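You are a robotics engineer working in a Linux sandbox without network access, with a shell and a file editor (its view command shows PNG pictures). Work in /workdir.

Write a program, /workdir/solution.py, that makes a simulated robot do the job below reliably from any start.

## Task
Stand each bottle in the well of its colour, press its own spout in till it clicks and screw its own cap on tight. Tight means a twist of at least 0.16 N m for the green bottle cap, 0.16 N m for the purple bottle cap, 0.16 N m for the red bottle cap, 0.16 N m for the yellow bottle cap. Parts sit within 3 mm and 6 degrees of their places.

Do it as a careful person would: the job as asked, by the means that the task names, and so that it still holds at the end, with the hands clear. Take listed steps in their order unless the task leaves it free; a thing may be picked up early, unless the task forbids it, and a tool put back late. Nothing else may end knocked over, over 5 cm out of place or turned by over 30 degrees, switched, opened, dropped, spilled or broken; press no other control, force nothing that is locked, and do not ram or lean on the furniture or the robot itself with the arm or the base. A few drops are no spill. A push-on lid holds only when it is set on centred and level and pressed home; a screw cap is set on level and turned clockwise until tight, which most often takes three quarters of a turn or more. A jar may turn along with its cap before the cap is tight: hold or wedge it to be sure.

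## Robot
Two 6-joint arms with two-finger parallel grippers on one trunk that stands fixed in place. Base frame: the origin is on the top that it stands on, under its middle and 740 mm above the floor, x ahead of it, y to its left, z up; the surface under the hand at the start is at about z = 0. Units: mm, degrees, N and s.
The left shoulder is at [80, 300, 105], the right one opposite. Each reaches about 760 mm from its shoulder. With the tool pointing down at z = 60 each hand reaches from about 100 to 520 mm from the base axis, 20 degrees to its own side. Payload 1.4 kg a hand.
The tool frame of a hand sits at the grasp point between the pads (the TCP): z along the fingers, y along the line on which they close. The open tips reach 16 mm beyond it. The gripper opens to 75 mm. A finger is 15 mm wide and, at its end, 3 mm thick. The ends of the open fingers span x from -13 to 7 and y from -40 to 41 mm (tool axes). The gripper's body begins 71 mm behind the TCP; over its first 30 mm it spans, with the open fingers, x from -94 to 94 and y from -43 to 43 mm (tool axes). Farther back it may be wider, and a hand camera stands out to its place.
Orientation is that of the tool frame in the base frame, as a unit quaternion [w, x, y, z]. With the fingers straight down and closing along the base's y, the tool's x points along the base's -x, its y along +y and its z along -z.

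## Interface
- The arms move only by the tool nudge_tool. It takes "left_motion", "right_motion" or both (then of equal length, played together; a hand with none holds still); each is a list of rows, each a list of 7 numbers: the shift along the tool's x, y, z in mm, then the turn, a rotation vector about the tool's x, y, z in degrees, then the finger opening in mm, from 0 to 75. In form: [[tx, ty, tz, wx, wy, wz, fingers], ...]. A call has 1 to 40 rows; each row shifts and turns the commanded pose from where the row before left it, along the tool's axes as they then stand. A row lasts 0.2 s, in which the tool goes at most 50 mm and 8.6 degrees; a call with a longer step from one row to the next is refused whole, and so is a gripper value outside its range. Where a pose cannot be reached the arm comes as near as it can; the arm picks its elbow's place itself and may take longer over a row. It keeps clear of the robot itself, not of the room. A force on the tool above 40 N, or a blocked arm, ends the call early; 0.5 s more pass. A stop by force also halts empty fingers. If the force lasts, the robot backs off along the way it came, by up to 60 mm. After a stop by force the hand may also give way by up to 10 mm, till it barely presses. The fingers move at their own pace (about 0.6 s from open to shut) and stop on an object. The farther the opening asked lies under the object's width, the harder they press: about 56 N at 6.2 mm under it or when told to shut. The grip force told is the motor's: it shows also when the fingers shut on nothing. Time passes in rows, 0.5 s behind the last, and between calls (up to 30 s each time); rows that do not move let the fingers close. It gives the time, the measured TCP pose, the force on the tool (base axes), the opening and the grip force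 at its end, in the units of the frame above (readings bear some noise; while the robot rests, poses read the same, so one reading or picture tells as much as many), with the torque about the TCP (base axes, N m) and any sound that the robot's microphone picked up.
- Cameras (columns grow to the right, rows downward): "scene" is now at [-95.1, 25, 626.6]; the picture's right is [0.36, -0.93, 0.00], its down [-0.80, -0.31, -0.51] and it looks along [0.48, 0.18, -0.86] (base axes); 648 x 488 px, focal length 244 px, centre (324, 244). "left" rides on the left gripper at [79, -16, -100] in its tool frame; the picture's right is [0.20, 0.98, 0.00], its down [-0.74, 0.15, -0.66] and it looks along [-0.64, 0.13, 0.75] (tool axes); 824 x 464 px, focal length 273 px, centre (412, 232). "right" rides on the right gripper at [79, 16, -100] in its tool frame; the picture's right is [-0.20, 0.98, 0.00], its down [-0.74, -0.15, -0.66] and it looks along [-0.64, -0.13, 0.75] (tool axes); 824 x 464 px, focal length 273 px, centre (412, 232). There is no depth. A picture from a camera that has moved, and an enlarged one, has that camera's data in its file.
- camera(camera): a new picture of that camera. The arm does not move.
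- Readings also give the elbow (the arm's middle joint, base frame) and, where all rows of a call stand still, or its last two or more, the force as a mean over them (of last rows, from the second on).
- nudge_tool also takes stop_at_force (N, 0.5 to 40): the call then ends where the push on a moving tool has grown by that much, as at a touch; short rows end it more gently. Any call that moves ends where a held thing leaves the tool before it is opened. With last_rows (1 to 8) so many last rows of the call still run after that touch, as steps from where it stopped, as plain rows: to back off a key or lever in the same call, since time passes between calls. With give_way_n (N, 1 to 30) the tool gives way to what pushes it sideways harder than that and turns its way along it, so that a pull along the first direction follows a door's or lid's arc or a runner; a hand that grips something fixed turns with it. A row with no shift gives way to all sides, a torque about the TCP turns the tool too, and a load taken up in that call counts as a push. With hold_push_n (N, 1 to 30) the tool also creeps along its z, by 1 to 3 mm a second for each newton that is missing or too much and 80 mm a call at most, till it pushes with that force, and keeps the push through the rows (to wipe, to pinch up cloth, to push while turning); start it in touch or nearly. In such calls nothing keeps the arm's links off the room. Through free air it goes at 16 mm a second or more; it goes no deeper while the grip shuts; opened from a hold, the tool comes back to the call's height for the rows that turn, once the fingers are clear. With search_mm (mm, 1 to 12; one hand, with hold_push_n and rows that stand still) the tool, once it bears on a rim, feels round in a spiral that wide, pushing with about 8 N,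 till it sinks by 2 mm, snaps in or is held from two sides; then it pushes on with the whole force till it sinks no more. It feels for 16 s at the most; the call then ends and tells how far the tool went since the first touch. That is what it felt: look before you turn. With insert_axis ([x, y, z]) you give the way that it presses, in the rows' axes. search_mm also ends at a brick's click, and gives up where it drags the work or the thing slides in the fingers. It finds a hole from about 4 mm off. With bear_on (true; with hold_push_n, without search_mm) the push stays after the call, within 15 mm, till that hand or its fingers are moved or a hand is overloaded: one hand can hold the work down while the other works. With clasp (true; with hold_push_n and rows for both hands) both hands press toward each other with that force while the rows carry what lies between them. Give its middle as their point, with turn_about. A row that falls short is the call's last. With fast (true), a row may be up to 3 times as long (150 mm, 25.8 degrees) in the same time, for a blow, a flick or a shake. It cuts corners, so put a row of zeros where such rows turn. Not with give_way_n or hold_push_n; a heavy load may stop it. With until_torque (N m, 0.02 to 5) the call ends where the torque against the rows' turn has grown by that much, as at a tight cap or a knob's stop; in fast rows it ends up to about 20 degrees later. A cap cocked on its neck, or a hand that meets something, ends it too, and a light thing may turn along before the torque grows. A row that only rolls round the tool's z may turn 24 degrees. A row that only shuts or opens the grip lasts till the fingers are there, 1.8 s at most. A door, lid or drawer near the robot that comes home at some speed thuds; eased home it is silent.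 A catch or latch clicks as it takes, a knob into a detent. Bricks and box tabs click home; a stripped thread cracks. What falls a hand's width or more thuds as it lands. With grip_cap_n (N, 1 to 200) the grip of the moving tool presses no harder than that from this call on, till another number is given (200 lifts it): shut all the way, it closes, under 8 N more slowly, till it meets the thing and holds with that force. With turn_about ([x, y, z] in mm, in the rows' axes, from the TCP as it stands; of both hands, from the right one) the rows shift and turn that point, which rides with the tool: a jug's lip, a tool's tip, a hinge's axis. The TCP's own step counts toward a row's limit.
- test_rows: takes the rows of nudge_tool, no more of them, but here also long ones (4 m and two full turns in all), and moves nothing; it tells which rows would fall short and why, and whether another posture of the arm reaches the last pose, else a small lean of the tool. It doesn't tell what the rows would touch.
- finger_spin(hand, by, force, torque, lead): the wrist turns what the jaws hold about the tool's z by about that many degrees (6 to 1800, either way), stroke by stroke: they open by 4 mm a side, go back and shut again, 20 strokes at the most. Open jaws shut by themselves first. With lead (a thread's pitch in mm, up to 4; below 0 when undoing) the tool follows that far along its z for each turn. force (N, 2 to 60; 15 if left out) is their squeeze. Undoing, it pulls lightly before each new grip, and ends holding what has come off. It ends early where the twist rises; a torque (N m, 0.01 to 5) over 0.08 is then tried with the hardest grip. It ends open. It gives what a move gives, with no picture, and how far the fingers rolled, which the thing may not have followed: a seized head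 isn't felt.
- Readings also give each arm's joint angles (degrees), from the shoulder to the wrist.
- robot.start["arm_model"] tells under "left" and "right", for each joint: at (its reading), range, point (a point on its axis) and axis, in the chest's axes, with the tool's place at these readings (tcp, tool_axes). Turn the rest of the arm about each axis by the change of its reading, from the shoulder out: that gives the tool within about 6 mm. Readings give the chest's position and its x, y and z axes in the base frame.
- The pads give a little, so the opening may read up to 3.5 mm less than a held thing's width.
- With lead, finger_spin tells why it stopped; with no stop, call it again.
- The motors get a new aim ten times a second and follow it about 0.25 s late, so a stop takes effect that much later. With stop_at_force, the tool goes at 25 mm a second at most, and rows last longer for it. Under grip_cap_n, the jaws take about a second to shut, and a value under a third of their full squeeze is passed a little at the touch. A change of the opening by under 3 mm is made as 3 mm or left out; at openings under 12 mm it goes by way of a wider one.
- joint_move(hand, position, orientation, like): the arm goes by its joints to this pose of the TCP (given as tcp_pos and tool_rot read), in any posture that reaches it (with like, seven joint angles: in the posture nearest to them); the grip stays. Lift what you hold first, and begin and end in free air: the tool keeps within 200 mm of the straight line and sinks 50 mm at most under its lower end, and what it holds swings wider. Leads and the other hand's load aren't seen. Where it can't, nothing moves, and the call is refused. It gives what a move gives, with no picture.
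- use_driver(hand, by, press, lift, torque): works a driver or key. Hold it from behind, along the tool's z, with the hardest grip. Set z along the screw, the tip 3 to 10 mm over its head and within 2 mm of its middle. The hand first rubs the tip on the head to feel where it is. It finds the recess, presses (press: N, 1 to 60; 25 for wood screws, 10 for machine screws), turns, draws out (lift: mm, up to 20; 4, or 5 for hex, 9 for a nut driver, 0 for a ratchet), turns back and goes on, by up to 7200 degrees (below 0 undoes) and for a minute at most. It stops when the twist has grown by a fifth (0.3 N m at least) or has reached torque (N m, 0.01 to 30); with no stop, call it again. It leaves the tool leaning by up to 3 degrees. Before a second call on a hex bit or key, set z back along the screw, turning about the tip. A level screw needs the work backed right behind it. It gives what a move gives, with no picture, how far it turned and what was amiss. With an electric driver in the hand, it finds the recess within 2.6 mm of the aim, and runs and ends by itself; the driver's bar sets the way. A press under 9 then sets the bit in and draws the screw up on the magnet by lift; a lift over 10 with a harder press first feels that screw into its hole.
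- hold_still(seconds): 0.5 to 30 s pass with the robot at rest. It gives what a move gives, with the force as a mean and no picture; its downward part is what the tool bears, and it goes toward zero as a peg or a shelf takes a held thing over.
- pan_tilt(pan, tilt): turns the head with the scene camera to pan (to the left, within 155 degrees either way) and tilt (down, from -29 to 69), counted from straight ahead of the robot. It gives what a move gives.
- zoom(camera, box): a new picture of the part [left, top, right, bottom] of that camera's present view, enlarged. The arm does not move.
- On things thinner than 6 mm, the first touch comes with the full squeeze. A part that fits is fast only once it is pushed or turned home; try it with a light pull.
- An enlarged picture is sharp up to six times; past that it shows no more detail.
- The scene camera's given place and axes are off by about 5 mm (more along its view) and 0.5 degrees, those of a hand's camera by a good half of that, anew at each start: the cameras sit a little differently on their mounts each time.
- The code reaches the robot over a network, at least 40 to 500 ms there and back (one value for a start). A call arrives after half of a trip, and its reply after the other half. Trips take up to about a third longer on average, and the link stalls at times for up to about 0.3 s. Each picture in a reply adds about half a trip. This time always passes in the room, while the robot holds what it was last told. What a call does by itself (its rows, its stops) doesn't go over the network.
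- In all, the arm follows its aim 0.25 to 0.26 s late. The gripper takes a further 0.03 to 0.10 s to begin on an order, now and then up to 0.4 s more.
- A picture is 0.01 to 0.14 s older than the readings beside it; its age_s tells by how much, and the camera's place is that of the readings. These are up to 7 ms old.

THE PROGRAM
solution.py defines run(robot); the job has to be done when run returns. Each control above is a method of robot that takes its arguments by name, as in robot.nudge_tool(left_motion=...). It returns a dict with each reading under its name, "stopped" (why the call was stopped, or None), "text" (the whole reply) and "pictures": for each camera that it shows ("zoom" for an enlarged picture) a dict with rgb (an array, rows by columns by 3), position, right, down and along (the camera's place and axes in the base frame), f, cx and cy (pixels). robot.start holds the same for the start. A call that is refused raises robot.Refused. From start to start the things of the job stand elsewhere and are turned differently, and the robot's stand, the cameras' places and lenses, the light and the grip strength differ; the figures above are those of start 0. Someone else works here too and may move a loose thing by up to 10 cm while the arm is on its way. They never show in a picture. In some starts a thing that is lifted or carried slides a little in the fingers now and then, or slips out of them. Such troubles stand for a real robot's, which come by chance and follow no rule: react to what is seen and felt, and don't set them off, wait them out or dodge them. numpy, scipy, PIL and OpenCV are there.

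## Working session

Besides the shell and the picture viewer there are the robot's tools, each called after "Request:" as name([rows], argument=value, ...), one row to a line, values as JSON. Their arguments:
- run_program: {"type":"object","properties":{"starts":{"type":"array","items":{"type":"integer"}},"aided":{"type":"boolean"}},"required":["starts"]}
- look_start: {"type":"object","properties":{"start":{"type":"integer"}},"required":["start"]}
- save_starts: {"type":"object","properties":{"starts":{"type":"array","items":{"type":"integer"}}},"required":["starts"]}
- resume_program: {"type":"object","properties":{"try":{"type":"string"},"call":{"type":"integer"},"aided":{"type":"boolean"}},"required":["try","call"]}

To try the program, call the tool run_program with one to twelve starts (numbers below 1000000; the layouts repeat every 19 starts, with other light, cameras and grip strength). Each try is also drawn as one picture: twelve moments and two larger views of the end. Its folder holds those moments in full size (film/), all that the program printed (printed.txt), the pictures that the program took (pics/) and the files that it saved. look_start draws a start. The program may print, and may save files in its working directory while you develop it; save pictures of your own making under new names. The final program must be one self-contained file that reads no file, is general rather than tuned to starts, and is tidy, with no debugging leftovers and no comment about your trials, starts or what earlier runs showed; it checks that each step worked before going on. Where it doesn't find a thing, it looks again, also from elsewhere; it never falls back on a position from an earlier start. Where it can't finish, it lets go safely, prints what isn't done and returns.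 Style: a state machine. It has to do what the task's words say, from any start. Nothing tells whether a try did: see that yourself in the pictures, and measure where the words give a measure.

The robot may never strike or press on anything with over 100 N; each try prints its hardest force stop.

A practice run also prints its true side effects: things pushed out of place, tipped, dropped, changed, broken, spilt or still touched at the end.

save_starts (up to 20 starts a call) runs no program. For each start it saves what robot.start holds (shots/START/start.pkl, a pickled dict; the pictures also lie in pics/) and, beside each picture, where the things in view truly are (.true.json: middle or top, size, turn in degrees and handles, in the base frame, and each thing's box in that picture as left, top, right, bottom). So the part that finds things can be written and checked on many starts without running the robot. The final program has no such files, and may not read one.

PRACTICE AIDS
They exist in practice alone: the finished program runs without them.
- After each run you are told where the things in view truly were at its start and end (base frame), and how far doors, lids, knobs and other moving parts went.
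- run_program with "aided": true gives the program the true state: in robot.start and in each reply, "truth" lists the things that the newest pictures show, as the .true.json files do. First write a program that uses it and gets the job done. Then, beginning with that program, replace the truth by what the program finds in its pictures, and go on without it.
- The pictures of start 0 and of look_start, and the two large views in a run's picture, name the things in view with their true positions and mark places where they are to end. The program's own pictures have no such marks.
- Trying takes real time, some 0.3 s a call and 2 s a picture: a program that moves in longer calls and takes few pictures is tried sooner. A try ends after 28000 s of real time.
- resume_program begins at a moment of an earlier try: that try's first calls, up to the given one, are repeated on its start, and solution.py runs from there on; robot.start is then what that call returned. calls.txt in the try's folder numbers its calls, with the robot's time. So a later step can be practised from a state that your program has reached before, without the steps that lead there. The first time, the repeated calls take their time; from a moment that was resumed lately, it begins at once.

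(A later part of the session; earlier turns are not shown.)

```bash
cd /workdir && cat src/60_planner.py
```

```text
# ---------------------------------------------------------------- planning

FAR = 40.0                      # clearances are not told apart beyond this
OWN_GAP = 10.0                  # the robot keeps this far from itself
INWARD = 97.0                   # swung farther in, an arm is shut in behind the head's mast
JOINT_TRAVEL = np.array([6, 5, 4, 3, 2.5, 1.2])                 # rough mm for each degree


def hand_spheres(sign, opening):
    """Spheres (x, y, z, radius) that cover a hand, in the tool's frame."""
    spheres = []
    for z in (14.6, 10, 4, -4, -14, -26, -40, -56):
        radius = np.interp(z, (-56, -15, 16), (13, 5, 1.3))
        edge = -4.3 - 0.907 * (16 - z) if z > -50 else -98
        spheres += [[x, side * (opening / 2 + radius), z, radius] for side in (1, -1)
                    for x in np.linspace(edge + 1.3 * radius, 7 - radius, 3 + (z < -20))]
    spheres += [[x, y, -76, 14] for x in (-84, -58, -32, -5) for y in (-38, 0, 38)]
    spheres += [[x, -sign * y, -107, 12] for x, y in ((10, 6), (35, 10), (60, 14))]
    camera = shift(87, -sign * 17, -109) @ turn(Z, -11.5 * sign) @ turn(Y, -41)
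    spheres += [[*corner, 6.5] for corner in apply(camera, grid(*[[-7, 7]] * 3))]
    return np.array(spheres + [[-44, 0, -108, 36], [-44, 0, -160, 40]])


LINK_SPHERES = (np.array([[0, 0, 160, 45], [0, 0, 210, 50], [0, 0, 264, 62]]),
                np.array([[60, 0, 55, 42], [125, 0, 60, 38], [185, 0, 60, 38]]),
                np.array([[0, 0, 0, 45], [74, 0, 50, 40]]))


def robot_solids():
    solids = [solid(50, 50, 0, 62, 50), solid(32, 32, 0, 700, 32), solid(20, 20, 0, 600, 20, shift(z=100) @ turn(Y, -12))]
    for y in (300, -300):
        solids += [solid(42, 105, 0, 22, 0, shift(60, y)), solid(60, 60, 0, 140, 60, shift(65, y))]
    return solids


def skin(shape):
    """Points all over a part, as spheres without size."""
    points = [apply(at, prism(half[0], half[1], corner, -half[2] * share, half[2] * share)[3::6])
              for at, half, corner in shape.solids for share in ((1, 0.33) if half[2] > 15 else (1,))]
    return np.insert(np.vstack(points), 3, 0, 1)


class Space:
    """The room that one arm has to move in, with a part in its hand or not."""

    def __init__(self, world, arm, other_arm, changes=None, load=None):
        """`changes` gives other poses for some things, or None to leave them out."""
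        self.arm, self.load = arm, load
        self.solids = [(at, np.add(half, OWN_GAP), corner + OWN_GAP) for at, half, corner in robot_solids() + other_arm]
        for thing, pose in {**world.obstacles(), **(changes or {})}.items():
            if pose is not None and thing.held is None:
                self.solids += [(pose @ at, half, corner) for at, half, corner in thing.shape.solids]
        if world.rack.pose is not None:
            self.solids.append(solid(2000, 200, 0, 2000, 0, world.rack.pose @ shift(y=-WALL - 200)))

    def distances(self, centres, radii):
        """From each sphere to the nearest solid."""
        points, radii = centres.reshape(-1, 3), np.broadcast_to(radii, centres.shape[:-1]).ravel()
        gaps = np.full(len(points), FAR)
        low, high = (points - radii[:, None] - FAR).T.copy(), (points + radii[:, None] + FAR).T.copy()
        for at, half, corner in self.solids:
            extent = np.abs(at[:3, :3]) @ half
            near = np.flatnonzero(low[Z] < at[Z, 3] + extent[Z])
            for axis in (X, Y):
                near = near[(low[axis, near] < at[axis, 3] + extent[axis]) & (high[axis, near] > at[axis, 3] - extent[axis])]
            if len(near):
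                over = np.abs((points[near] - at[:3, 3]) @ at[:3, :3]) - half
                flat = over[:, :2] + corner
                aside = norm(np.maximum(flat, 0)) + np.minimum(flat.max(1), 0) - corner
                gap = np.hypot(np.maximum(aside, 0), np.maximum(over[:, 2], 0)) + np.minimum(np.maximum(aside, over[:, 2]), 0)
                gaps[near] = np.minimum(gaps[near], gap - radii[near])
        return gaps.reshape(centres.shape[:-1])

    def clearances(self, q, opening):
        """For each posture, the gap to the things and the robot itself, and the gap to the table."""
        frames = self.arm.frames(q)
        hand = hand_spheres(self.arm.sign, opening)
        if self.load is not None:
            points = skin(self.load.shape)
            hand = np.vstack([hand, np.column_stack([apply(self.load.held, points[:, :3]), points[:, 3]])])
        spheres = (*LINK_SPHERES, hand)
        centres = np.concatenate([apply(frame, group[:, :3]) for frame, group in zip(frames, spheres)], 1)
        radii = np.vstack(spheres)[:, 3]
        beside = apply(inv(frames[0]) @ frames[3], hand[:, :3])
        beside[..., Z] -= np.clip(beside[..., Z], 0, 264)
        own = (norm(beside) - hand[:, 3] - 45 - OWN_GAP).min(1)
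        return np.minimum(self.distances(centres, radii).min(1), own), (centres[..., Z] - radii).min(1)

    def gaps(self, q, opening):
        """For each posture, the least gap; far below 0 where it isn't allowed at all."""
        gaps = np.full(len(q), -99.0)
        allowed = joint_reserve(q) > -1
        if self.load is not None and self.load.kind == 'bottle':
            allowed[allowed] = tilt(self.arm.tool(q[allowed]) @ self.load.held) < max(16, tilt(self.load.pose) + 5)
        if allowed.any():
            gaps[allowed] = np.minimum(*self.clearances(q[allowed], opening))
        return gaps

    def route(self, goal, opening, gap):
        """Joint-space corners of a free way to the goal, or None. Near its ends the gap may be less."""
        ends = np.array([np.clip(self.arm.q, LOWEST, HIGHEST), goal])
        end_gaps, end_places = self.gaps(ends, opening), self.arm.tool(ends)[:, :3, 3]
        if end_gaps[1] < 0:
            return None

        def free(q):
            away = norm(self.arm.tool(q)[:, None, :3, 3] - end_places)
            return self.gaps(q, opening) >= np.minimum(gap, (end_gaps - 1 + 0.15 * away).min(1))

        def joined(a, b):
            return free(np.linspace(a, b, int(norm((b - a) * JOINT_TRAVEL) / 10) + 3)).all()

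        if joined(*ends):
            return ends[1:]
        for count in (60, 150, 300):
            shares = np.clip(RNG.uniform(-0.3, 1.3, (12 * count, 1)), 0, 1)
            spread = RNG.uniform(0.1, 1, shares.shape) * [14, 18, 22, 28, 22, 30] * (count / 60)**0.4
            nodes = ends[0] + shares * (ends[1] - ends[0])
            nodes[::4, 1:5] = FOLDED[1:5]
            nodes += spread * (RNG.normal(size=spread.shape) - [0, 0.4, 0, 0, 0, 0])
            nodes = np.vstack([ends, nodes[free(nodes)][:count]])
            lengths = norm((nodes[:, None] - nodes) * JOINT_TRAVEL) + 25
            checked = set()
            for _ in range(2 * count):
                distance, before = dijkstra(lengths, indices=0, return_predecessors=True)
                if np.isinf(distance[1]):
                    break
                way = [1]
                while way[0]:
                    way.insert(0, before[way[0]])
                for a, b in zip(way, way[1:]):
                    if (a, b) not in checked and not joined(nodes[a], nodes[b]):
                        lengths[a, b] = lengths[b, a] = np.inf
                        break
                    checked.add((a, b))
                else:
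                    return nodes[way[1:]]
        return None


class Hold:
    """A way to hold a part: the tool's pose in the part's frame, at each spin that comes to the same.

    The hand may come to it rolled; the part then tilts into the hold as the fingers close.
    The span is what the open fingers have to pass, if that is more than the width they close on.
    """

    def __init__(self, width, tool, spins, cost=0.0, skew_cost=1 / 8, roll=0.0, span=None):
        self.width, self.span, self.spins, self.roll = width, span or width, spins, roll
        self.cost, self.skew_cost = cost, skew_cost
        self.held, self.tools = inv(tool), turn(Z, spins) @ tool @ turn(Z, roll)


def pinch(height, depth, lean, across=1.0):
    """The fingers close on a part's axis at a height, `depth` along them. A lean above 0 puts the camera low."""
    return shift(z=height) @ turn(Y, 180 - lean) @ shift(-across, 0, -depth)


def end_pinches(length, depth, across=1.0):
    return [shift(z=length / 2) @ turn(X, way) @ shift(-across, 0, -depth) for way in (90, -90)]


ANY_SPIN, SQUARE_SPINS = np.arange(0, 360, 15), np.arange(0, 360, 90)
# Rolled to one side, the camera clears the table with the hand nearly level, which reaches farthest.
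FAR_REACHES = ((82, 70, 0), (82, 77, 0), (85, 80.6, 0), (85, 84.3, 18), (85, 84.3, -18), (85, 86.8, 25), (85, 86.8, -25))
FLAT_LEANS = np.array([-155, -150, -145, -140, -130, 130, 140, 145, 150, 155])

# Holds with which a part can be fitted, and further ones that serve only to lay it elsewhere.
HOLDS = {
    'bottle': [Hold(36, pinch(57, 0, lean, -2), SQUARE_SPINS, abs(lean - 25) / 30) for lean in range(-90, 91, 10)]
    + [Hold(36, pinch(50, 6, lean), SQUARE_SPINS, 4.5) for lean in range(-90, 91, 10) if abs(lean) > 20],
    'spout': [Hold(20.4, pinch(15.5, 10, lean), ANY_SPIN, abs(lean - 65) / 25) for lean in range(0, 121, 10)]
    + [Hold(20.4, pinch(max(15.5, 9.2 - 0.14 * lean), 10, lean), ANY_SPIN, 2.5 + abs(lean + 55) / 20)
       for lean in range(-70, 0, 10)],
    'cap': [Hold(32, pinch(height, 5, lean), ANY_SPIN, cost + min(abs(lean - 60), 45 + abs(lean + 55)) / 30, skew_cost)
            for height, cost, skew_cost in ((29, 0, 1 / 2), (24, 0.3, 1 / 6)) for lean in range(-120, 121, 10)]}
SPARE_HOLDS = {
    'bottle': [Hold(21.5, turn(Z, spin) @ pinch(height, depth, lean), SQUARE_SPINS, cost, roll=roll)
               for height, lean, roll in FAR_REACHES for depth, cost in ((10, 4), (12, 5.5), (14, 8.5), (16, 14))
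               for spin in range(0, 90, 6)]
    + [Hold(21.5, turn(Z, spin) @ pinch(81, 9, lean), SQUARE_SPINS, 3 + abs(lean - 30) / 40)
       for lean in range(10, 91, 10) for spin in range(0, 90, 15)]
    + [Hold(36, pinch(height, depth, lean), SQUARE_SPINS, 5) for height, depth in ((15, 8), (35, 8), (58, 12))
       for lean in range(-165, 166, 15) if abs(lean) > 10],
    'spout': [Hold(20.4, pinch(14.5, depth, lean), ANY_SPIN, depth / 4)
              for lean in (*FLAT_LEANS, *(FLAT_LEANS + 180), -115, -95, -80) for depth in (11, 15)]
    + [Hold(10, pinch(21.5, 15, lean), ANY_SPIN, 4) for lean in range(-30, 31, 15)]
    + [Hold(13.5, pinch(4, 12, lean), ANY_SPIN, 5, span=20.4) for lean in range(-150, 151, 15) if abs(lean) > 50]
    + [Hold(32, tool, ANY_SPIN, 5) for depth in (10, 14) for tool in end_pinches(32, depth)],
    'cap': [Hold(32, pinch(height, depth, lean), ANY_SPIN, depth - 8) for lean in (*FLAT_LEANS, *(FLAT_LEANS + 180))
            for height, depth in ((3, 14), (7, 11), (22, 11), (37, 11), (41, 14))]
    + [Hold(44, turn(Z, spin) @ tool, ANY_SPIN, 3 + depth / 6 + across / 5, depth / 100)
       for depth, across in ((5, 1), (12, 1), (18, 1), (16, 7), (22, 7), (16, 11), (22, 11))
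       for tool in end_pinches(44, depth, across) for spin in (0, 5, 10)]}
PRESS_HOLDS = [Hold(0, pinch(18.8, 16, lean, 3), ANY_SPIN, abs(lean - 10) / 5) for lean in range(5, 36, 5)]
SCREW_HOLDS = [Hold(32, pinch(28, 4, lean), ANY_SPIN, abs(lean - 15) / 10) for lean in range(10, 41, 5)]
RISES = np.array([0, 8, 20, 35])
SKEWS = np.array([0, -12, 12, -24, 24])                         # a part turns square as the fingers close


def hold_costs(space, poses, holds, rises=RISES, back=0.5, spares=(14, 7), most_roll=35):
    """What each hold costs at each spin, for a part at these poses, and the opening to come with."""
    tools = poses[..., None, None, :, :] @ np.array([hold.tools for hold in holds])
    roll = np.degrees(np.arcsin(np.minimum(np.abs(tools[..., Z, Y]), 1)))
    q = np.full(roll.shape + (len(rises), 6), np.nan)
    level = (roll < most_roll) & (tools[..., Z, Z] < 0.3)
    q[level] = space.arm.joints(raised(tools[level][:, None], rises, back))
    reserve = joint_reserve(q).min(-1)
    widths = np.array([[hold.span] for hold in holds]) + 0 * roll
    costs, openings = np.full(roll.shape, np.inf), np.zeros(roll.shape)
    for width in np.unique(widths):
        for spare in spares:
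            rest = (widths == width) & (reserve > 0.5) & (costs > 3)
            if rest.any():
                gap, table = (gaps.reshape(-1, len(rises)).min(1)
                              for gaps in space.clearances(q[rest].reshape(-1, 6), width + spare))
                cost = np.where((gap > 0) & (table > 0.5), 12 / spare + 8 * np.exp(-np.abs(gap) / 4), np.inf)
                openings[rest] = np.where(cost < costs[rest], width + spare, openings[rest])
                costs[rest] = np.minimum(cost, costs[rest])
    swing, yaw, wring = (q[..., 0, joint] for joint in (0, 4, 5))
    strain = (yaw / 70)**2 + (wring / 130)**2 + np.maximum(STRETCHED + 3 - q[..., 2].min(-1), 0) / 3
    strain += np.clip(-space.arm.sign * swing - INWARD, 0, 15)
    return costs + 3 * np.exp(-np.maximum(reserve, 0) / 4) + roll / 8 + np.nan_to_num(strain), openings


def lookouts(space, points, height, count, least_dip):
    """Free postures, all above a height, in which the hand's camera looks down on one of the points."""
    around = turn(Z, RNG.uniform(0, 360, count)) @ turn(X, 90 + RNG.uniform(least_dip, 90, count))
    around = around @ turn(Z, RNG.uniform(0, 360, count))
    aside = turn(X, RNG.uniform(-28, -10, count)) @ turn(Y, RNG.uniform(-20, 20, count))
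    cameras = shift(*RNG.choice(points, count).T) @ around @ shift(z=-RNG.uniform(150, 330, count)) @ aside
    q = space.arm.joints(cameras @ inv(space.arm.mount))
    q = q[(joint_reserve(q) > 3) & (space.arm.sign * q[:, 0] > -INWARD)]
    return q[(np.transpose(space.clearances(q, OPEN)) > (35, height)).all(1)] if len(q) else q


class Move:
    """A part's way in one hand: how it is taken, and where it is set down."""

    def __init__(self, cost, part, arm, hold, tool, opening):
        self.cost, self.part, self.arm, self.hold, self.tool, self.opening = cost, part, arm, hold, tool, opening
        self.goal = None                                        # None stands for the part's own place
        self.drop = 0                                           # how far above its goal it is let go
        self.troubles = 0


def cheapest(moves):
    return min((move for move in moves if move and move.cost < np.inf), key=lambda move: move.cost, default=None)


class Planner:
    """Chooses what to move next, with which arm and hold."""

    def __init__(self, world, arms):
        self.world, self.arms = world, arms
        self.failed = []                                        # moves that did not work out

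    @property
    def able(self):
        return [arm for arm in self.arms if arm.calibrated]

    def other(self, arm):
        return self.arms[1 - self.arms.index(arm)]

    def space(self, arm, changes=None, load=None, now=False):
        """The arm's room, with the other arm where it is now or else parked."""
        other = self.other(arm)
        return Space(self.world, arm, other.solids(other.q if now else other.parking), changes, load)

    def parking(self, arm):
        """The folded posture farthest out that leaves enough room."""
        return arm.parkings[np.minimum(self.space(arm).gaps(arm.parkings, OPEN), 15).argmax()]

    def filled_rack(self):
        return {bottle: self.world.seat(bottle) for bottle in self.world.of_kind('bottle') if not bottle.placed}

    def picks(self, arm, part, holds, changes=None, skews=SKEWS[:1], like=None):
        """The best way to take the part with each of the holds; one like a given move is preferred."""
        changes = changes or {}
        poses = shift(*part.middle) @ turn(Z, skews) @ shift(*-part.middle) @ part.pose
        costs, openings = hold_costs(self.space(arm, {**changes, part: None}), poses[:1], holds)
        if len(skews) > 1:
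            more = hold_costs(self.space(arm, changes), poses[1:], holds, spares=(16, 24))
            askew = np.outer(np.abs(skews[1:]), [hold.skew_cost for hold in holds])[..., None]
            costs, openings = np.vstack([costs, more[0] + askew]), np.vstack([openings, more[1]])
        tools = poses[:, None, None] @ np.array([hold.tools for hold in holds])
        for move in self.failed:
            if move.part is part and move.arm is arm:
                costs += 3 * (norm((tools - move.tool)[..., :3, :3]).max(-1) < 0.3) * (norm(tools[..., :3, 3] - move.tool[:3, 3]) < 15)
        if like:
            costs += np.minimum(8 * norm((tools - like.tool)[..., :3, :3]).max(-1), 2)
        moves = []
        for i, hold in enumerate(holds):
            skew, spin = np.unravel_index(costs[:, i].argmin(), costs[:, i].shape)
            moves.append(Move(costs[skew, i, spin] + hold.cost, part, arm, hold, tools[skew, i, spin], openings[skew, i, spin]))
        return moves

    def any_picks(self, part, changes=None):
        """Ways to take the part at all, the best first."""
        moves = []
        for holds, skews in ((HOLDS[part.kind], SKEWS[:1]), (HOLDS[part.kind] + SPARE_HOLDS[part.kind], SKEWS)):
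            if not moves or moves[0].cost > 6:
                moves = sorted((move for arm in self.able for move in self.picks(arm, part, holds, changes, skews)
                                if move.cost < np.inf), key=lambda move: move.cost)
        return moves

    def seat_costs(self, arm, part, holds, changes=None):
        """What it costs to fit the part with each hold at each spin, and the opening to leave with."""
        rises = np.linspace(0, WAY_IN[part.kind] + 12, 5)
        return hold_costs(self.space(arm, {**(changes or {}), part: None}), self.world.seat(part), holds, rises, 0)

    def direct(self, part, like=None):
        """The best move that brings the part straight to its place."""
        if self.world.in_the_way(part):
            return None
        holds, moves = HOLDS[part.kind], []
        for arm in [like.arm] if like else self.able:
            seat_costs = self.seat_costs(arm, part, holds)[0].min(1)
            holds_left = [hold for hold, cost in zip(holds, seat_costs) if cost < np.inf]
            if holds_left:
                for move, cost in zip(self.picks(arm, part, holds_left, skews=SKEWS[:3], like=like), seat_costs[seat_costs < np.inf]):
                    move.cost += cost
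                    moves.append(move)
        return cheapest(moves)

    def spots(self, part):
        """Free poses on the table to lay a part down in, each with the cost of fitting it from there."""
        places = self.world.rack.pose @ shift(*RNG.uniform((-280, -200), (280, 200), (1200, 2)).T)
        changes = {part: None}
        room = self.space(self.arms[0], changes).distances(places[:, :3, 3] + [0, 0, 15], 45)
        poses = places[np.argsort(-np.minimum(room, 20), kind='stable')[:min(400, (room > 0).sum())]]
        unusual = 0.6 * (tilt(part.pose) > 45) if part.kind == 'bottle' else 0.15
        rests = RNG.choice(part.shape.rests[:2], len(poses), p=(1 - unusual, unusual))
        poses = poses @ turn(Z, RNG.choice(ANY_SPIN, len(poses))) @ rests
        changes = {**self.filled_rack(), part: None}
        costs = 25 + norm(poses[:, :2, 3] - self.world.rack.pose[:2, 3] / 2) / 30
        for arm in self.able:
            holds = HOLDS[part.kind]
            seat_costs = self.seat_costs(arm, part, holds, changes)[0].min(1) + [hold.cost for hold in holds]
            best = [i for i in np.argsort(seat_costs)[:10] if seat_costs[i] < np.inf]
            if best:
                picks = hold_costs(self.space(arm, changes), poses, [holds[i] for i in best], spares=(14,), most_roll=10)[0]
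                costs = np.minimum(costs, (picks.min(2) + seat_costs[best]).min(1))
        return poses, costs + 2 * (part.kind == 'spout') * (tilt(poses) < 1)

    def best_spot(self, arm, part, hold, spots):
        poses, costs = spots
        costs = costs + hold_costs(self.space(arm, {part: None}), poses, [hold], spares=(10,), most_roll=27)[0].min((1, 2))
        return costs.min(), poses[costs.argmin()]

    def unloading(self, move, hold):
        """Where to lay down a part as it is truly held, and from how high: as planned, else elsewhere."""
        choices = [] if move.goal is None else [(move.goal[None], np.zeros(1))]
        choices.append(self.spots(move.part))
        for drop in range(0, 16, 3):
            for poses, costs in choices:
                cost, pose = self.best_spot(move.arm, move.part, hold, (shift(z=drop) @ poses, costs))
                if cost < np.inf:
                    return shift(z=-drop) @ pose, drop
        raise Trouble(f'the {move.part.name} cannot be laid down as it is held')

    def staged(self, part):
        """The best move that lays the part down where it is easier to take."""
        moves = self.any_picks(part)
        moves = moves[:6] + moves[6::max(1, len(moves) // 8)]
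        spots = moves and self.spots(part)
        for move in moves:
            cost, move.goal = self.best_spot(move.arm, part, move.hold, spots)
            move.cost += cost
        return cheapest(moves)

    def revised(self, old):
        """The move planned again, for the same hand, with its part where it is now."""
        if old.goal is None:
            return self.direct(old.part, old)
        move = cheapest(self.picks(old.arm, old.part, [old.hold], skews=SKEWS, like=old))
        if move and move.cost < 14:
            move.goal = old.goal
        else:
            move = self.staged(old.part)
        return move if move and move.arm is old.arm else None

    def hopeful(self, part):
        """A move for a part that seems just out of reach, if it were nearer. The hand's look will tell."""
        if self.any_picks(part):
            return None
        pose = part.pose
        way = min(((arm.base - pose)[:2, 3] for arm in self.able), key=norm)
        part.pose = shift(*12 * way / norm(way)) @ pose
        move, part.pose = self.staged(part), pose
        return move

    def pressing(self, spout):
        """The best way to come down on a spout's flange from above."""
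        moves = []
        for arm in self.able:
            costs, _ = hold_costs(self.space(arm, {spout: None}), spout.pose, PRESS_HOLDS, RISES[:3], 0, (13,))
            for hold, row in zip(PRESS_HOLDS, costs):
                moves.append(Move(row.min() + hold.cost + arm.parked, spout, arm, hold,
                                  spout.pose @ hold.tools[row.argmin()], 13))
        return cheapest(moves)

    def screwing(self, cap):
        """The best way to turn a cap in strokes; the move's tool is at the start of one."""
        moves = []
        for arm in self.able:
            costs, _ = hold_costs(self.space(arm, {cap: None}), cap.pose, SCREW_HOLDS, np.array([-10, 6, 22]), 0, (12,))
            for steps in (2, 3, 4, 6, 8, 10, 12):
                worst = np.max([np.roll(costs, step, 1) for step in range(steps + 1)], 0)
                for hold, row in zip(SCREW_HOLDS, worst):
                    moves.append(Move(row.min() + hold.cost + arm.parked + 24 / steps, cap, arm, hold,
                                      cap.pose @ hold.tools[row.argmin()], 44))
                    moves[-1].stroke = steps * ANY_SPIN[1]
        return cheapest(moves)

    def hemmed_in(self, part):
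        """Whether the part will be much harder to take once the bottles stand in the rack."""
        later = cheapest(self.any_picks(part, self.filled_rack()))
        if later and later.cost < 7:
            return False
        now = cheapest(self.any_picks(part))
        return now and (not later or later.cost > now.cost + 2)

    def choose(self, parts):
        """The next move toward fitting one of these parts, or None."""
        loose = [part for part in self.world.parts.values() if part.pose is not None and part.pending and not part.placed]
        for part in loose if parts[0].kind == 'bottle' else ():
            if part.kind != 'bottle' and self.hemmed_in(part) and (move := self.staged(part)):
                return move
        move = cheapest(self.direct(part) for part in parts)
        if move and move.cost < 18:
            return move
        for part in parts:
            staged = None if self.world.in_the_way(part) else self.staged(part)
            if staged and (not move or part is move.part and staged.cost < move.cost):
                return staged
        if move:
            return move
        places = np.array([part.middle for part in parts] + [self.world.seat(part)[:3, 3] for part in parts])
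        distances = {other: norm((places - other.middle)[:, :2]).min() for other in loose if other.tries < 3}
        blockers = [other for other in sorted(distances, key=distances.get) if distances[other] < 110]
        return next(filter(None, map(self.staged, blockers)), None) or next(filter(None, map(self.hopeful, parts)), None)
```

```bash
cd /workdir && cat src/70_job.py
```

```text
# ---------------------------------------------------------------- the job

SCENE_DOUBT = np.diag([4, 4, 7, 0.5, 0.5, 0.5])**2
GRIPPED = np.array([2, 0.5, 2, 1, 1.5, 1])
SLID = np.array([4, 0.6, 4, 2, 8, 2])
SWINGS_IN_HAND = np.vstack([turn(Y, range(-60, 61, 20)), turn(Z, (-24, -12, 12, 24))])
PADS = np.array([1, 0, 8])                                      # where the fingers bear on a part
MOST_SLIDE = {'bottle': 30, 'spout': 17, 'cap': 17}             # slid farther, a part would have left the pads
PECKS = (0, -2.5, 2.5, 0, -4.5, 4.5, -1.5, 1.5, -6.5)           # a camera judges distance least well
PRESS_FORCES = (14, 19, 24, 29, 34)
FULL_GRIP = 200                 # N; as hard as the fingers can
LIGHT_GRIP = 4                  # N; lifted with this, a part tilts square instead of jamming on the table
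SCREW_GRIP = 30                 # N; with this the fingers slip before the thread can come to harm
SNUG, TIGHT = 0.09, 0.28        # N m beyond what a loose cap takes; the job asks for 0.16
NEAR_SIGHT = 330.0              # beyond this the head's camera places a part better than a hand's
MOST_TROUBLES = 40


class Job:
    """A state machine: each state is a method that returns the next state."""

    def __init__(self, robot):
        self.robot = robot
        self.world = World()
        self.arms = [Arm(robot, side) for side in ('left', 'right')]
        self.planner = Planner(self.world, self.arms)
        self.head = camera_pose(robot.start['pictures']['scene'])
        self.head_mount = np.eye(4)                             # how far its camera is from that
        self.white = white_of(robot.start['pictures']['scene']['rgb'])
        self.move = None                                        # what a hand is busy with
        self.part = None                                        # set on its bottle, and not yet fast
        self.spin = np.eye(4)                                   # how the held part is to be turned
        self.troubles = 0

    def run(self):
        state = self.fold
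        while state:
            state = self.step(state)

    def step(self, state):
        try:
            return state()
        except Exception as trouble:
            print(f'{state.__name__}: {trouble}')
            self.troubles += 1
            return self.recover if self.troubles < MOST_TROUBLES + 8 else self.report

    # ------------------------------------------------------------ looking and travelling

    def scene_view(self, picture):
        view = View(picture, self.white, camera_pose(picture) @ self.head_mount)
        for arm in self.arms:
            boxes = [apply(at, grid(*np.outer(half, [-1, 1]))) for at, half, _ in arm.solids(arm.q)]
            view.wipe(view.labels, [(boxes, DARK | PLAIN)], np.eye(4), 10)
        return view

    def scan(self):
        """Searches all that the head's camera sees, in nine enlarged parts."""
        width, height = self.robot.start['pictures']['scene']['rgb'].shape[1::-1]
        boxes = [[left, top, left + width // 3, top + height // 3 + 1]
                 for top in (0, height // 3, height - height // 3 - 1) for left in range(0, width, width // 3)]
        view = self.scene_view(stitch([self.robot.zoom(camera='scene', box=box)['pictures']['zoom'] for box in boxes]))
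        first = self.world.rack.pose is None
        self.world.find_fixtures(view)
        if self.world.rack.pose is not None:
            if not first:
                view.pose = self.world.sight(view, SCENE_DOUBT).camera
            self.world.update(view)
            if first:
                self.head_mount = inv(view.pose) @ self.world.sight(view, SCENE_DOUBT, np.inf, LEVEL).camera

    def lookouts(self, arm, points, count, least_dip=38):
        """Postures to look from; they keep above any bottle that may stand there unseen."""
        unseen = any(thing.kind == 'bottle' for thing in self.world.missing())
        return lookouts(self.planner.space(arm), points, NECK_TOP + 15 if unseen else 35, count, least_dip)

    def vantages(self):
        """Looks from one place after another: from the hands, past the arms, with the head turned."""
        for arm in self.planner.able:
            points = apply(self.world.rack.pose, grid([-420, -210, 0, 210, 420], [-190, 0, 190], [0]))
            nearer = points[points[:, Y] * arm.sign > -60]
            for point in sorted(nearer, key=lambda point: norm(point - arm.base[:3, 3])):
                postures = self.lookouts(arm, [point], 1500)
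                if len(postures):
                    self.travel(arm, min(postures, key=lambda q: norm(q - arm.q)))
                    yield self.look(arm)
            self.park(arm)
        for arm in self.arms:
            self.travel(arm, arm.first_q)
        yield self.scan()
        pan, pitch = self.robot.start['head pan, tilt']
        for arm, aside in zip(self.arms, (45, -45)):
            self.park(arm)
            self.robot.pan_tilt(pan=pan + aside, tilt=pitch)
            self.scan()
            self.robot.pan_tilt(pan=pan, tilt=pitch)
            yield

    def glance(self):
        """Checks with the head's camera that the loose parts are still where they were."""
        points = [thing.middle for thing in self.world.things()]
        view = self.scene_view(take_picture(self.robot, 'scene', self.head, points, 110))
        view.pose = self.world.sight(view, SCENE_DOUBT / 9).camera
        self.world.update(view)

    def look(self, arm, points=None, margin=0.0, doubted=None):
        """Takes a picture from the hand, and learns from it where the hand and the parts are."""
        arm.forget_posture()
        view = arm.view(points, margin)
        if all(part.held is None for part in self.world.parts.values()):
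            self.world.update(view, doubted, NEAR_SIGHT)
        fit = self.world.sight(view, arm.camera_doubt(arm.q)[1], NEAR_SIGHT)
        arm.learn(fit)
        view.pose = fit.camera
        return view

    def travel(self, arm, goal, load=None, gaps=(25, 14, 8, 3)):
        space = self.planner.space(arm, load=load, now=True)
        for gap in gaps:
            path = space.route(goal, arm.width if load else max(arm.width, arm.opening), gap)
            if path is not None:
                return arm.follow(path, 12.0 if load else 25.0)
        raise Trouble(f'the {arm.side} arm has no free way')

    def park(self, arm):
        arm.parking = self.planner.parking(arm)
        if not arm.parked:
            self.travel(arm, arm.parking)

    # ------------------------------------------------------------ states

    def fold(self):
        """Draws both arms back, out of the head camera's view."""
        for arm in self.arms:
            arm.follow([np.append(arm.q[0], FOLDED[1:]), arm.parking])
        return self.survey

    def survey(self):
        self.scan()
        return self.choose if all(thing.colour for thing in self.world.missing()) else self.search

    def search(self):
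        self.move = None
        for thing in self.world.missing():
            thing.searches += bool(self.planner.able) or not thing.colour
        for _ in self.vantages():
            if not self.world.missing():
                break
        return self.choose

    def choose(self):
        """Draws the arms back, looks over the table and decides what comes next."""
        self.move = None
        for arm in self.arms:
            self.park(arm)
        parts = self.world.due()
        if not parts or self.troubles >= MOST_TROUBLES:
            return self.report
        if self.world.rack.pose is None:
            return self.search if self.world.rack.searches < 2 else self.report
        self.glance()
        if any(not arm.calibrated and arm.calibrations < 2 for arm in self.arms):
            return self.calibrate
        if not self.planner.able:
            return self.report
        if any(thing.searches < (3 if thing in parts else 1) for thing in self.world.missing()):
            return self.search
        parts = [part for part in parts if part.pose is not None]
        for part in parts:
            if part.placed:
                part.tries += 1
                self.part = part
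                return self.press if part.kind == 'spout' else self.screw
        self.move = self.planner.choose(parts)
        if not self.move:
            for part in parts:
                part.tries += 2
                part.forget()
            raise Trouble('no way to take the ' + ' or the '.join(part.name for part in parts))
        self.move.part.tries += 1
        return self.approach

    def calibrate(self):
        """Looks at the rack from several postures, to learn an arm's errors."""
        arm = min((arm for arm in self.arms if not arm.calibrated), key=lambda arm: arm.calibrations)
        arm.calibrations += 1
        rack = self.world.rack
        postures = self.lookouts(arm, apply(rack.pose, grid([-60, 0, 60], [0], [20])), 8000)
        learnt = 0
        for choice in np.array_split(postures, 10) if len(postures) >= 10 else ():
            best = max(choice[:30], key=lambda q: np.linalg.slogdet(arm.camera_doubt(q)[1])[1] * bool(learnt)
                       - norm(q - arm.q) / 100)
            self.travel(arm, best, gaps=(30, 20))
            if not arm.mount_known:
                arm.find_mount()
            arm.forget_posture()
            view, doubt = arm.view(apply(rack.pose, rack.shape.pieces[0]), 60), arm.camera_doubt(arm.q)[1]
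            first = likely_step(view, [thing for thing in self.world.things() if thing is not self.world.leaflet], doubt)
            fit = Fit(view, [(rack, rack.pose, FIXED)], doubt, (6, 4, 3, 2, 1, 1), first)
            if arm.mount_known and fit.agreement[0] > 0.35:
                arm.learn(fit)
                learnt += 1
                view.pose = fit.camera
                self.world.update(view, within=NEAR_SIGHT)
                if learnt == 6:
                    arm.calibrated = True
                    return self.choose
        raise Trouble(f'the {arm.side} camera does not make out the rack')

    def replan(self):
        """Plans the move again with what the hand has seen. Gives how far its tool turned, if it still works."""
        old = self.move
        self.move = None if old.part.pose is None else self.planner.revised(old)
        return self.move and norm(untwist(inv(old.tool) @ self.move.tool)[3:])

    def approach(self):
        """Goes above the part and looks at it, first from farther off."""
        arm, part = self.move.arm, self.move.part
        arm.grip(OPEN)
        far = np.vstack([arm.joints(raised(self.move.tool, np.array([90, 75, 60]), back)) for back in (0.5, 1, 1.5)])
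        far = far[(self.planner.space(arm).gaps(far, OPEN) > 10) & (far[:, 2] > STRETCHED) & arm.sees(far, part.middle)]
        if not len(far):
            far = self.lookouts(arm, [part.middle], 12000, 20)
            far = far[np.argsort(norm((far - arm.joints(self.move.tool)) * JOINT_TRAVEL))]
        if len(far):
            self.travel(arm, far[0])
            self.look(arm, doubted=part)
            if self.replan() is None:
                return self.choose
        for _ in range(3):
            arm.grip(self.move.opening)
            self.travel(arm, arm.joints(raised(self.move.tool, RISES[-1], 0.5)))
            self.look(arm, part.middle, part.shape.height / 2 + 35, doubted=part)
            turned = self.replan()
            if turned is None:
                return self.choose
            if turned < 8:
                return self.grasp
        raise Trouble(f'the {part.name} keeps moving')

    def grasp(self):
        arm, part, tool, hold = self.move.arm, self.move.part, self.move.tool, self.move.hold
        arm.grip(self.move.opening)
        for rise, tolerance in ((RISES[-1], 1.5), (RISES[-2], 0.8), (5, 1.0), (0, 1.0)):
            arm.slide(raised(tool, rise, 0.5))
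            arm.settle(raised(tool, rise, 0.5), tolerance, 4)
        arm.grip(0, grip_cap_n=LIGHT_GRIP if hold.roll else FULL_GRIP)
        held = shift(*(inv(arm.pose) @ tool)[:3, 3] * [1, 0, 1]) @ hold.held
        if hold.roll:
            arm.slide(raised(tool, RISES[-2], 0.5))
            arm.grip(0, grip_cap_n=FULL_GRIP)
        if not -4 < arm.width - hold.width < 2.5:
            raise Trouble(f'the fingers closed to {arm.width} mm on the {part.name}')
        part.held = held
        arm.slide(raised(tool, RISES[-1], 0.5))
        self.feel(arm, part, first=True)
        return self.carry

    def holding(self):
        return self.move.part.held is not None and self.move.arm.width > self.move.hold.width - 6

    def check_grip(self):
        if not self.holding():
            raise Trouble(f'the {self.move.part.name} has slipped out')

    def feel(self, arm, part, first=False):
        """Finds how the part sits in the fingers, taking it to have slid only if that shows clearly.

        Seen end on, its sides mirror the room, and its distance from the camera always shows only faintly.
        """
        self.check_grip()
        view = arm.view(apply(arm.pose @ part.held, np.vstack(part.shape.pieces)), 12)
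        part.pose = arm.pose @ part.held
        view.labels = self.world.unhidden(view, part)
        view.pose = arm.mount
        line = apply(part.held, part.shape.middle) - arm.mount[:3, 3]
        line /= norm(line)
        side_on = abs(line @ part.held[:3, Z]) < 0.8
        fits = [Fit(view, [(part, part.held, GRIPPED)], reaches=(2, 1.5, 1, 0.6))]
        for along in (0, -7, 7) if side_on else ():
            fits.append(Fit(view, [(part, part.held @ shift(z=along), SLID)], reaches=(5, 3, 2, 1, 0.6)))
        plain = max(fit.agreement[0] for fit in fits)
        if plain < (0.5 if part.kind == 'bottle' and side_on else 0.22):
            swung = [Fit(view, [(part, swing @ part.held @ shift(z=along), SLID)], reaches=(5, 3, 2, 1, 0.6))
                     for swing in SWINGS_IN_HAND for along in (0, -7, 7)]
            fits += [fit for fit in swung if fit.agreement[0] > max(0.45, plain + 0.2)]
        fits[1:] = [fit for fit in fits[1:]
                    if norm(apply(fit.poses[0] @ inv(part.held), PADS) - PADS) < MOST_SLIDE[part.kind]]
        best = max(fits, key=lambda fit: fit.agreement[0] + 0.13 * (fit is fits[0]))
        if best.agreement[0] > 0.2:
            farther = line * (line @ apply(best.poses[0] - part.held, part.shape.middle))
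            doubt = 0 if best is not fits[0] else 0.5 if first else 1
            part.held = shift(*-doubt * farther) @ best.poses[0]
        part.pose = arm.pose @ part.held

    def carry(self):
        move, arm, part = self.move, self.move.arm, self.move.part
        hold = Hold(move.hold.width, inv(part.held), move.hold.spins)
        goal, rise = self.world.seat(part), WAY_IN[part.kind] + 12
        costs, openings = self.planner.seat_costs(arm, part, [hold])
        if move.goal is not None or move.troubles or np.isinf(costs.min()):
            move.goal, move.drop = self.planner.unloading(move, hold)
            goal, rise = shift(z=move.drop) @ move.goal, 25
            costs, openings = hold_costs(self.planner.space(arm), goal, [hold])
        self.spin = turn(Z, hold.spins[costs.argmin()])
        move.opening = openings.flat[costs.argmin()] or move.opening
        self.travel(arm, arm.joints(shift(z=rise) @ goal @ self.spin @ inv(part.held)), part)
        return self.fit if move.goal is None else self.lay_down

    def let_go(self):
        arm, part = self.move.arm, self.move.part
        self.check_grip()
        arm.relax()
        part.pose, part.held = arm.pose @ part.held, None
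        arm.grip(self.move.opening)
        arm.lift()

    def lay_down(self):
        arm, part = self.move.arm, self.move.part
        self.feel(arm, part)
        tool = shift(z=self.move.drop) @ self.move.goal @ self.spin @ inv(part.held)
        if self.planner.space(arm).gaps(arm.joints(tool[None]), arm.width)[0] < -2:
            raise Trouble(f'the {part.name} has slid too far to be laid down here')
        for rise in (6, -1):
            arm.slide(shift(z=rise) @ tool)
            arm.settle(shift(z=rise) @ tool, 1.2, 3)
        self.let_go()
        part.pose = self.move.goal @ self.spin
        self.look(arm, doubted=part)
        return self.choose

    def over_seat(self, rise, ahead=0.0, aside=0.0):
        """The tool's pose with the held part above its place; `ahead` is along the camera's view."""
        part = self.move.part
        pose = shift(z=rise) @ self.world.seat(part) @ self.spin @ inv(part.held)
        across = pose[:3, Y] * [1, 1, 0]
        return shift(*(np.multiply.outer(ahead, np.cross(across, [0, 0, 1])) + np.multiply.outer(aside, across)).T) @ pose

    def lower(self, ahead):
        """Lowers the held part, with a wiggle wherever it is held up. Says whether it got home."""
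        arm, home = self.move.arm, HOME[self.move.part.kind]

        def height():
            return (arm.pose - self.over_seat(0))[Z, 3]

        for _ in range(7):
            goal = max(height() - 12, -5)
            arm.slide(self.over_seat(goal, ahead), 3)
            before = height()
            print('  in', ahead, goal, (arm.pose - self.over_seat(0))[:3, 3].round(1), arm.reply[arm.side + '_force'])
            if before > goal + 4 and before > home:
                angle, size = np.arange(30) * np.pi / 3.5, 6 * np.sin(np.linspace(0.3, 3.1, 30))
                path = self.over_seat(before - 4, ahead + size * np.sin(angle), size * np.cos(angle))
                arm.move(arm.joints(path) + arm.bias + arm.lead_for(arm.q, [0, 0, -0.7]))
                print('  wiggled', (arm.pose - self.over_seat(0))[:3, 3].round(1), arm.reply[arm.side + '_force'])
            if height() <= 4 or height() > max(before - 2.5, goal + 4):
                break
        return height() <= home

    def fit(self):
        """Sets the held part in its place, trying a little nearer and farther if need be."""
        arm, part = self.move.arm, self.move.part
        hover = WAY_IN[part.kind] + 4
        for each in self.arms:
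            each.heard = ''
        for attempt, ahead in enumerate(PECKS):
            for rise in (hover + 6, hover) if attempt % 3 == 0 else ():
                arm.slide(self.over_seat(rise))
                arm.settle(self.over_seat(rise), 1.5, 3)
                self.look(arm)
                if rise > hover:
                    self.feel(arm, part)
            arm.slide(self.over_seat(hover, ahead))
            arm.settle(self.over_seat(hover, ahead), 0.6, 4)
            if self.lower(ahead):
                break
        else:
            raise Trouble(f'the {part.name} does not go in')
        arm.slide(self.over_seat(-6, ahead), 3)
        print('  home', (arm.pose - self.over_seat(0))[:3, 3].round(1), arm.reply[arm.side + '_force'])
        self.let_go()
        self.world.place(part, self.spin)
        if self.inspect(arm, part) > 6 and part.kind == 'bottle':
            part.forget()
            raise Trouble(f'the {part.name} is not down in its well')
        self.part, part.done = part, part.kind == 'bottle'
        return {'bottle': self.choose, 'spout': self.press, 'cap': self.screw}[part.kind]

    def inspect(self, arm, part):
        """Checks that a part is at its place, and gives its height above where it is to end."""
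        view = self.look(arm, part.middle, 70)
        view.labels = self.world.unhidden(view, part)
        fit = Fit(view, [(part, part.pose, ON_BOTTLE)], reaches=(6, 4, 2, 1, 0.6))
        met, bare = probe_shares(view, view.labels, part, fit.poses[0])
        height = (fit.poses[0] - self.world.seat(part))[Z, 3] + RESTS_AT[part.kind] - ENDS_AT[part.kind]
        print('  inspect', part.name, round(met, 2), round(bare, 2), round(fit.agreement[0], 2), round(height, 1))
        if met < 0.2 < bare or fit.agreement[0] < 0.15 and bare > 0.3:
            part.forget()
            raise Trouble(f'the {part.name} is not at its place')
        return height

    def come_over(self, move):
        """Brings the hand over a part that sits at its place, and gives the tool's pose on it."""
        if not move:
            raise Trouble(f'the {self.part.name} is out of reach from above')
        self.move, arm, part = move, move.arm, move.part
        on_part = inv(part.pose) @ move.tool
        self.park(self.planner.other(arm))
        arm.grip(move.opening)
        self.travel(arm, arm.joints(shift(z=22) @ move.tool))
        self.look(arm)
        self.inspect(arm, part)
        return part.pose @ on_part

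    def press(self):
        """Presses on the spout's flange with the fingertips, harder each time, till it clicks."""
        tool = self.come_over(self.planner.pressing(self.part))
        arm, spout = self.move.arm, self.part
        for rise in (16, 4):
            arm.slide(shift(z=rise) @ tool)
            arm.settle(shift(z=rise) @ tool, 0.7)
        arm.slide(shift(z=-2) @ tool, 3)
        q = arm.q
        for force in PRESS_FORCES:
            if not arm.command(arm.rows_through([q + arm.lead_for(q, [0, 0, -force])] * 3, 12)) or 'snap' in arm.heard:
                break
        print('  press', force, arm.reply[arm.side + '_mean force'], (arm.pose - tool)[:3, 3])
        arm.relax()
        arm.lift()
        spout.done = any('snap' in each.heard for each in self.arms)
        self.inspect(arm, spout)
        if not spout.done:
            raise Trouble(f'the {spout.name} did not click')
        return self.choose

    def screw(self):
        """Turns the cap in strokes; once it feels snug, in small steps until the twist shows it tight."""
        tool = self.come_over(self.planner.screwing(self.part))
        arm, cap, stroke = self.move.arm, self.part, self.move.stroke
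        arm.slide(tool)
        arm.settle(tool, 1, 3)
        on_cap, bias, twists = inv(cap.pose) @ tool, arm.bias, [0.05]

        def angle_now():
            return np.degrees(np.arctan2(*(inv(cap.pose) @ arm.pose @ inv(on_cap))[X, [Y, X]]))

        def swing(end, sink, opening, **options):
            start = (angle_now() + 90) % 360 - 90
            angles = np.concatenate([np.linspace(start, end, int(abs(end - start) / 7) + 2), [end] * 3])
            return arm.command(arm.joints(cap.pose @ turn(Z, -angles) @ shift(z=-sink) @ on_cap) + bias, opening, **options)

        snug, twist_felt, turned = False, 0.0, 0
        while turned < 1800 and twist_felt < TIGHT:
            sink = min(PITCH * turned / 360, RESTS_AT['cap'] - ENDS_AT['cap'] - 2)
            swing(0, sink, self.move.opening)
            arm.grip(0, grip_cap_n=SCREW_GRIP)
            if arm.width < self.move.hold.width - 5:
                cap.forget()
                raise Trouble(f'the fingers missed the {cap.name}')
            loose = np.clip(np.median(twists), 0.03, 0.1)
            for angle in range(5, min(stroke, 60) + 1, 5) if snug else ():
                swing(angle, sink + 3, 0)
                twist_felt = arm.twist_about(cap.middle) - loose
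                print('  step', angle, round(twist_felt, 2))
                if twist_felt >= TIGHT:
                    break
            else:
                snug = not swing(stroke, sink + 3, 0, until_torque=0.2)
                if not snug:
                    twists.append(arm.twist_about(cap.middle))
                    snug = twists[-1] - loose > SNUG
            turned += stroke
            print('  twist', turned, round(angle_now()), round(twists[-1], 2), arm.width, snug)
            arm.grip(self.move.opening)
        arm.lift()
        cap.pose = self.world.seat(cap) @ shift(z=-5)
        height = self.inspect(arm, cap)
        if twist_felt < TIGHT or height > 3:
            raise Trouble(f'the {cap.name} is not home: {height:.0f} mm high, {twist_felt:.2f} N m')
        cap.done = True
        return self.choose

    def recover(self):
        """After a step that went wrong: lifts the hand clear. What it still holds is laid down, or else put back."""
        if not self.move:
            return self.choose
        move, arm, part = self.move, self.move.arm, self.move.part
        move.troubles += 1
        self.planner.failed.append(move)
        if self.holding() and move.troubles < 3:
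            if move.troubles == 1:
                arm.lift()
            else:
                move.goal = None
            return self.carry
        if self.holding() and move.troubles < 5:
            self.travel(arm, arm.joints(raised(move.tool, RISES[-1], 0.5)), part if move.troubles == 3 else None)
            arm.slide(move.tool)
        if part.held is not None:
            part.forget()
        self.move = None
        arm.grip(min(max(arm.width + 8, move.opening), OPEN))
        arm.lift()
        self.look(arm)
        return self.choose

    def report(self):
        left = [part.name for part in self.world.parts.values() if not part.done]
        print('Not done: ' + ', '.join(left) if left else 'All bottles stand in their wells, with spouts in and caps tight.')


def run(robot):
    Job(robot).run()
```

```bash
cd /workdir && cat build.py | head -70; cat dev/t_seq.py | head -50; cat dev/show.sh
```

```text
"""build.py final | build.py [--stop EXPR] [--resume RUN CALL] [--first STATE] [--extra FILE] [--quiet]"""
import sys,glob,base64,zlib,json,argparse
ap=argparse.ArgumentParser();ap.add_argument('mode',nargs='?');ap.add_argument('--stop',default='False');ap.add_argument('--resume',nargs=2);ap.add_argument('--first');ap.add_argument('--extra');ap.add_argument('--quiet',action='store_true');a=ap.parse_args()
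s=''.join(open(f).read() for f in sorted(glob.glob('/workdir/src/[0-9]*.py')))
if a.mode=='final': s=''.join(l for l in s.splitlines(True) if not l.lstrip().startswith("print('  "))
else:
    R=C=None
    if a.resume:
        d=glob.glob(f'/workdir/runs/{a.resume[0]}*')[0];f=sorted(glob.glob(f'{d}/s{int(a.resume[1]):04d}_*.pkl'));print(f);f=([g for g in f if a.first and a.first in g] or f)[0];R=base64.b64encode(zlib.compress(open(f,'rb').read())).decode()
        st=d.split('start')[-1]
        d0=[x for x in sorted(glob.glob(f'/workdir/runs/*_start{st}')) if glob.glob(x+'/pics/000_scene.json')][0]
        C={k:((488,648,3) if k=='scene' else (464,824,3),json.load(open(f'{d0}/pics/000_{k}.json'))['f']) for k in('scene','left','right')}
    s+=open('/workdir/dev/debug.py').read()+f'\nDEBUG={not a.quiet}\nRESUME={R!r}\nCAMS={C!r}\nFIRST={a.first!r}\nSTOP=lambda job,state:({a.stop})\n'
    if a.extra: s+=open(a.extra).read()
open('/workdir/solution.py','w').write(s);compile(s,'s','exec')
exec(open('dev/t_plan.py').read().split("if __name__")[0])
for s in map(int,sys.argv[1:]):
    t0=time.time();w,arms=world(s);pl=Planner(w,arms);out=[]
    for a in arms: a.calibrated=True;a.parking=pl.parking(a)
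    for _ in range(30):
        parts=w.due()
        if not parts: break
        m=pl.choose(parts)
        if not m: out.append('STUCK '+','.join(p.name for p in parts));break
        p,a=m.part,m.arm;p.tries+=1
        nominal=m.tool@inv(m.hold.tools[0]);sk=np.degrees(np.arccos(np.clip(nominal[:3,2]@p.pose[:3,2],-1,1)))
        far=np.vstack([a.joints(raised(m.tool,np.array([90,75,60]),b)) for b in(.5,1,1.5)])
        ok=(pl.space(a).gaps(far,OPEN)>10)&(far[:,2]>STRETCHED);sees=ok&a.sees(far,p.middle)
        tag=f'{p.colour[0]}{p.kind[0]}{a.side[0].upper()}{m.cost:.0f}'+('s' if m.goal is not None else '')+('k' if sk>1 else '')+('' if sees.any() else '?' if ok.any() else '!')
        if not sees.any(): tag+=str(len(lookouts(pl.space(a),[p.middle],35,12000,20)))
        if a.sign*a.joints(m.tool)[0]<-INWARD: tag+='IN'
        if m.goal is not None: p.pose=m.goal
        else:
            w.place(p,np.eye(4));p.done=True
            if p.kind!='bottle':
                f=(pl.pressing if p.kind=='spout' else pl.screwing)(p)
                if not f: tag+='NOFINISH'
                p.pose=p.pose@shift(z=ENDS_AT[p.kind]-RESTS_AT[p.kind])
        out.append(tag)
    print(s,f'{time.time()-t0:.0f}s',' '.join(out),flush=True)
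#!/bin/bash
# show.sh RUNPREFIX : condensed logs
for d in /workdir/runs/$1*; do echo "#### $d"; grep -v -E "\] fit |== (carry|choose|fit|grasp)|twist|step |SOUND heard snap|\]   (in|home|inspect|press) |^\[11\] found|held thing|until|torque" $d/log.txt | cut -c1-${2:-170}; done
```

```bash
cd /workdir && time timeout 550 python dev/t_seq.py 5 8 2>&1 | tail -50
```

```text
5 24s pbR2 gbR2 ybL2 rbL2 psR5 rsL5 gsL15s gsL4 ysR8s ysL5 rcR4 ycR4 gcL5 pcR5
8 33s psR9s gbR2 pbL2 rbR2 ybR4 psL4 ysL8k gsL11s gsL4 rsR10s rsL5 gcR4 ycR5 pcR6k rcR10s rcL2
real	0m57.482s
user	1m7.016s
sys	0m3.317s
```

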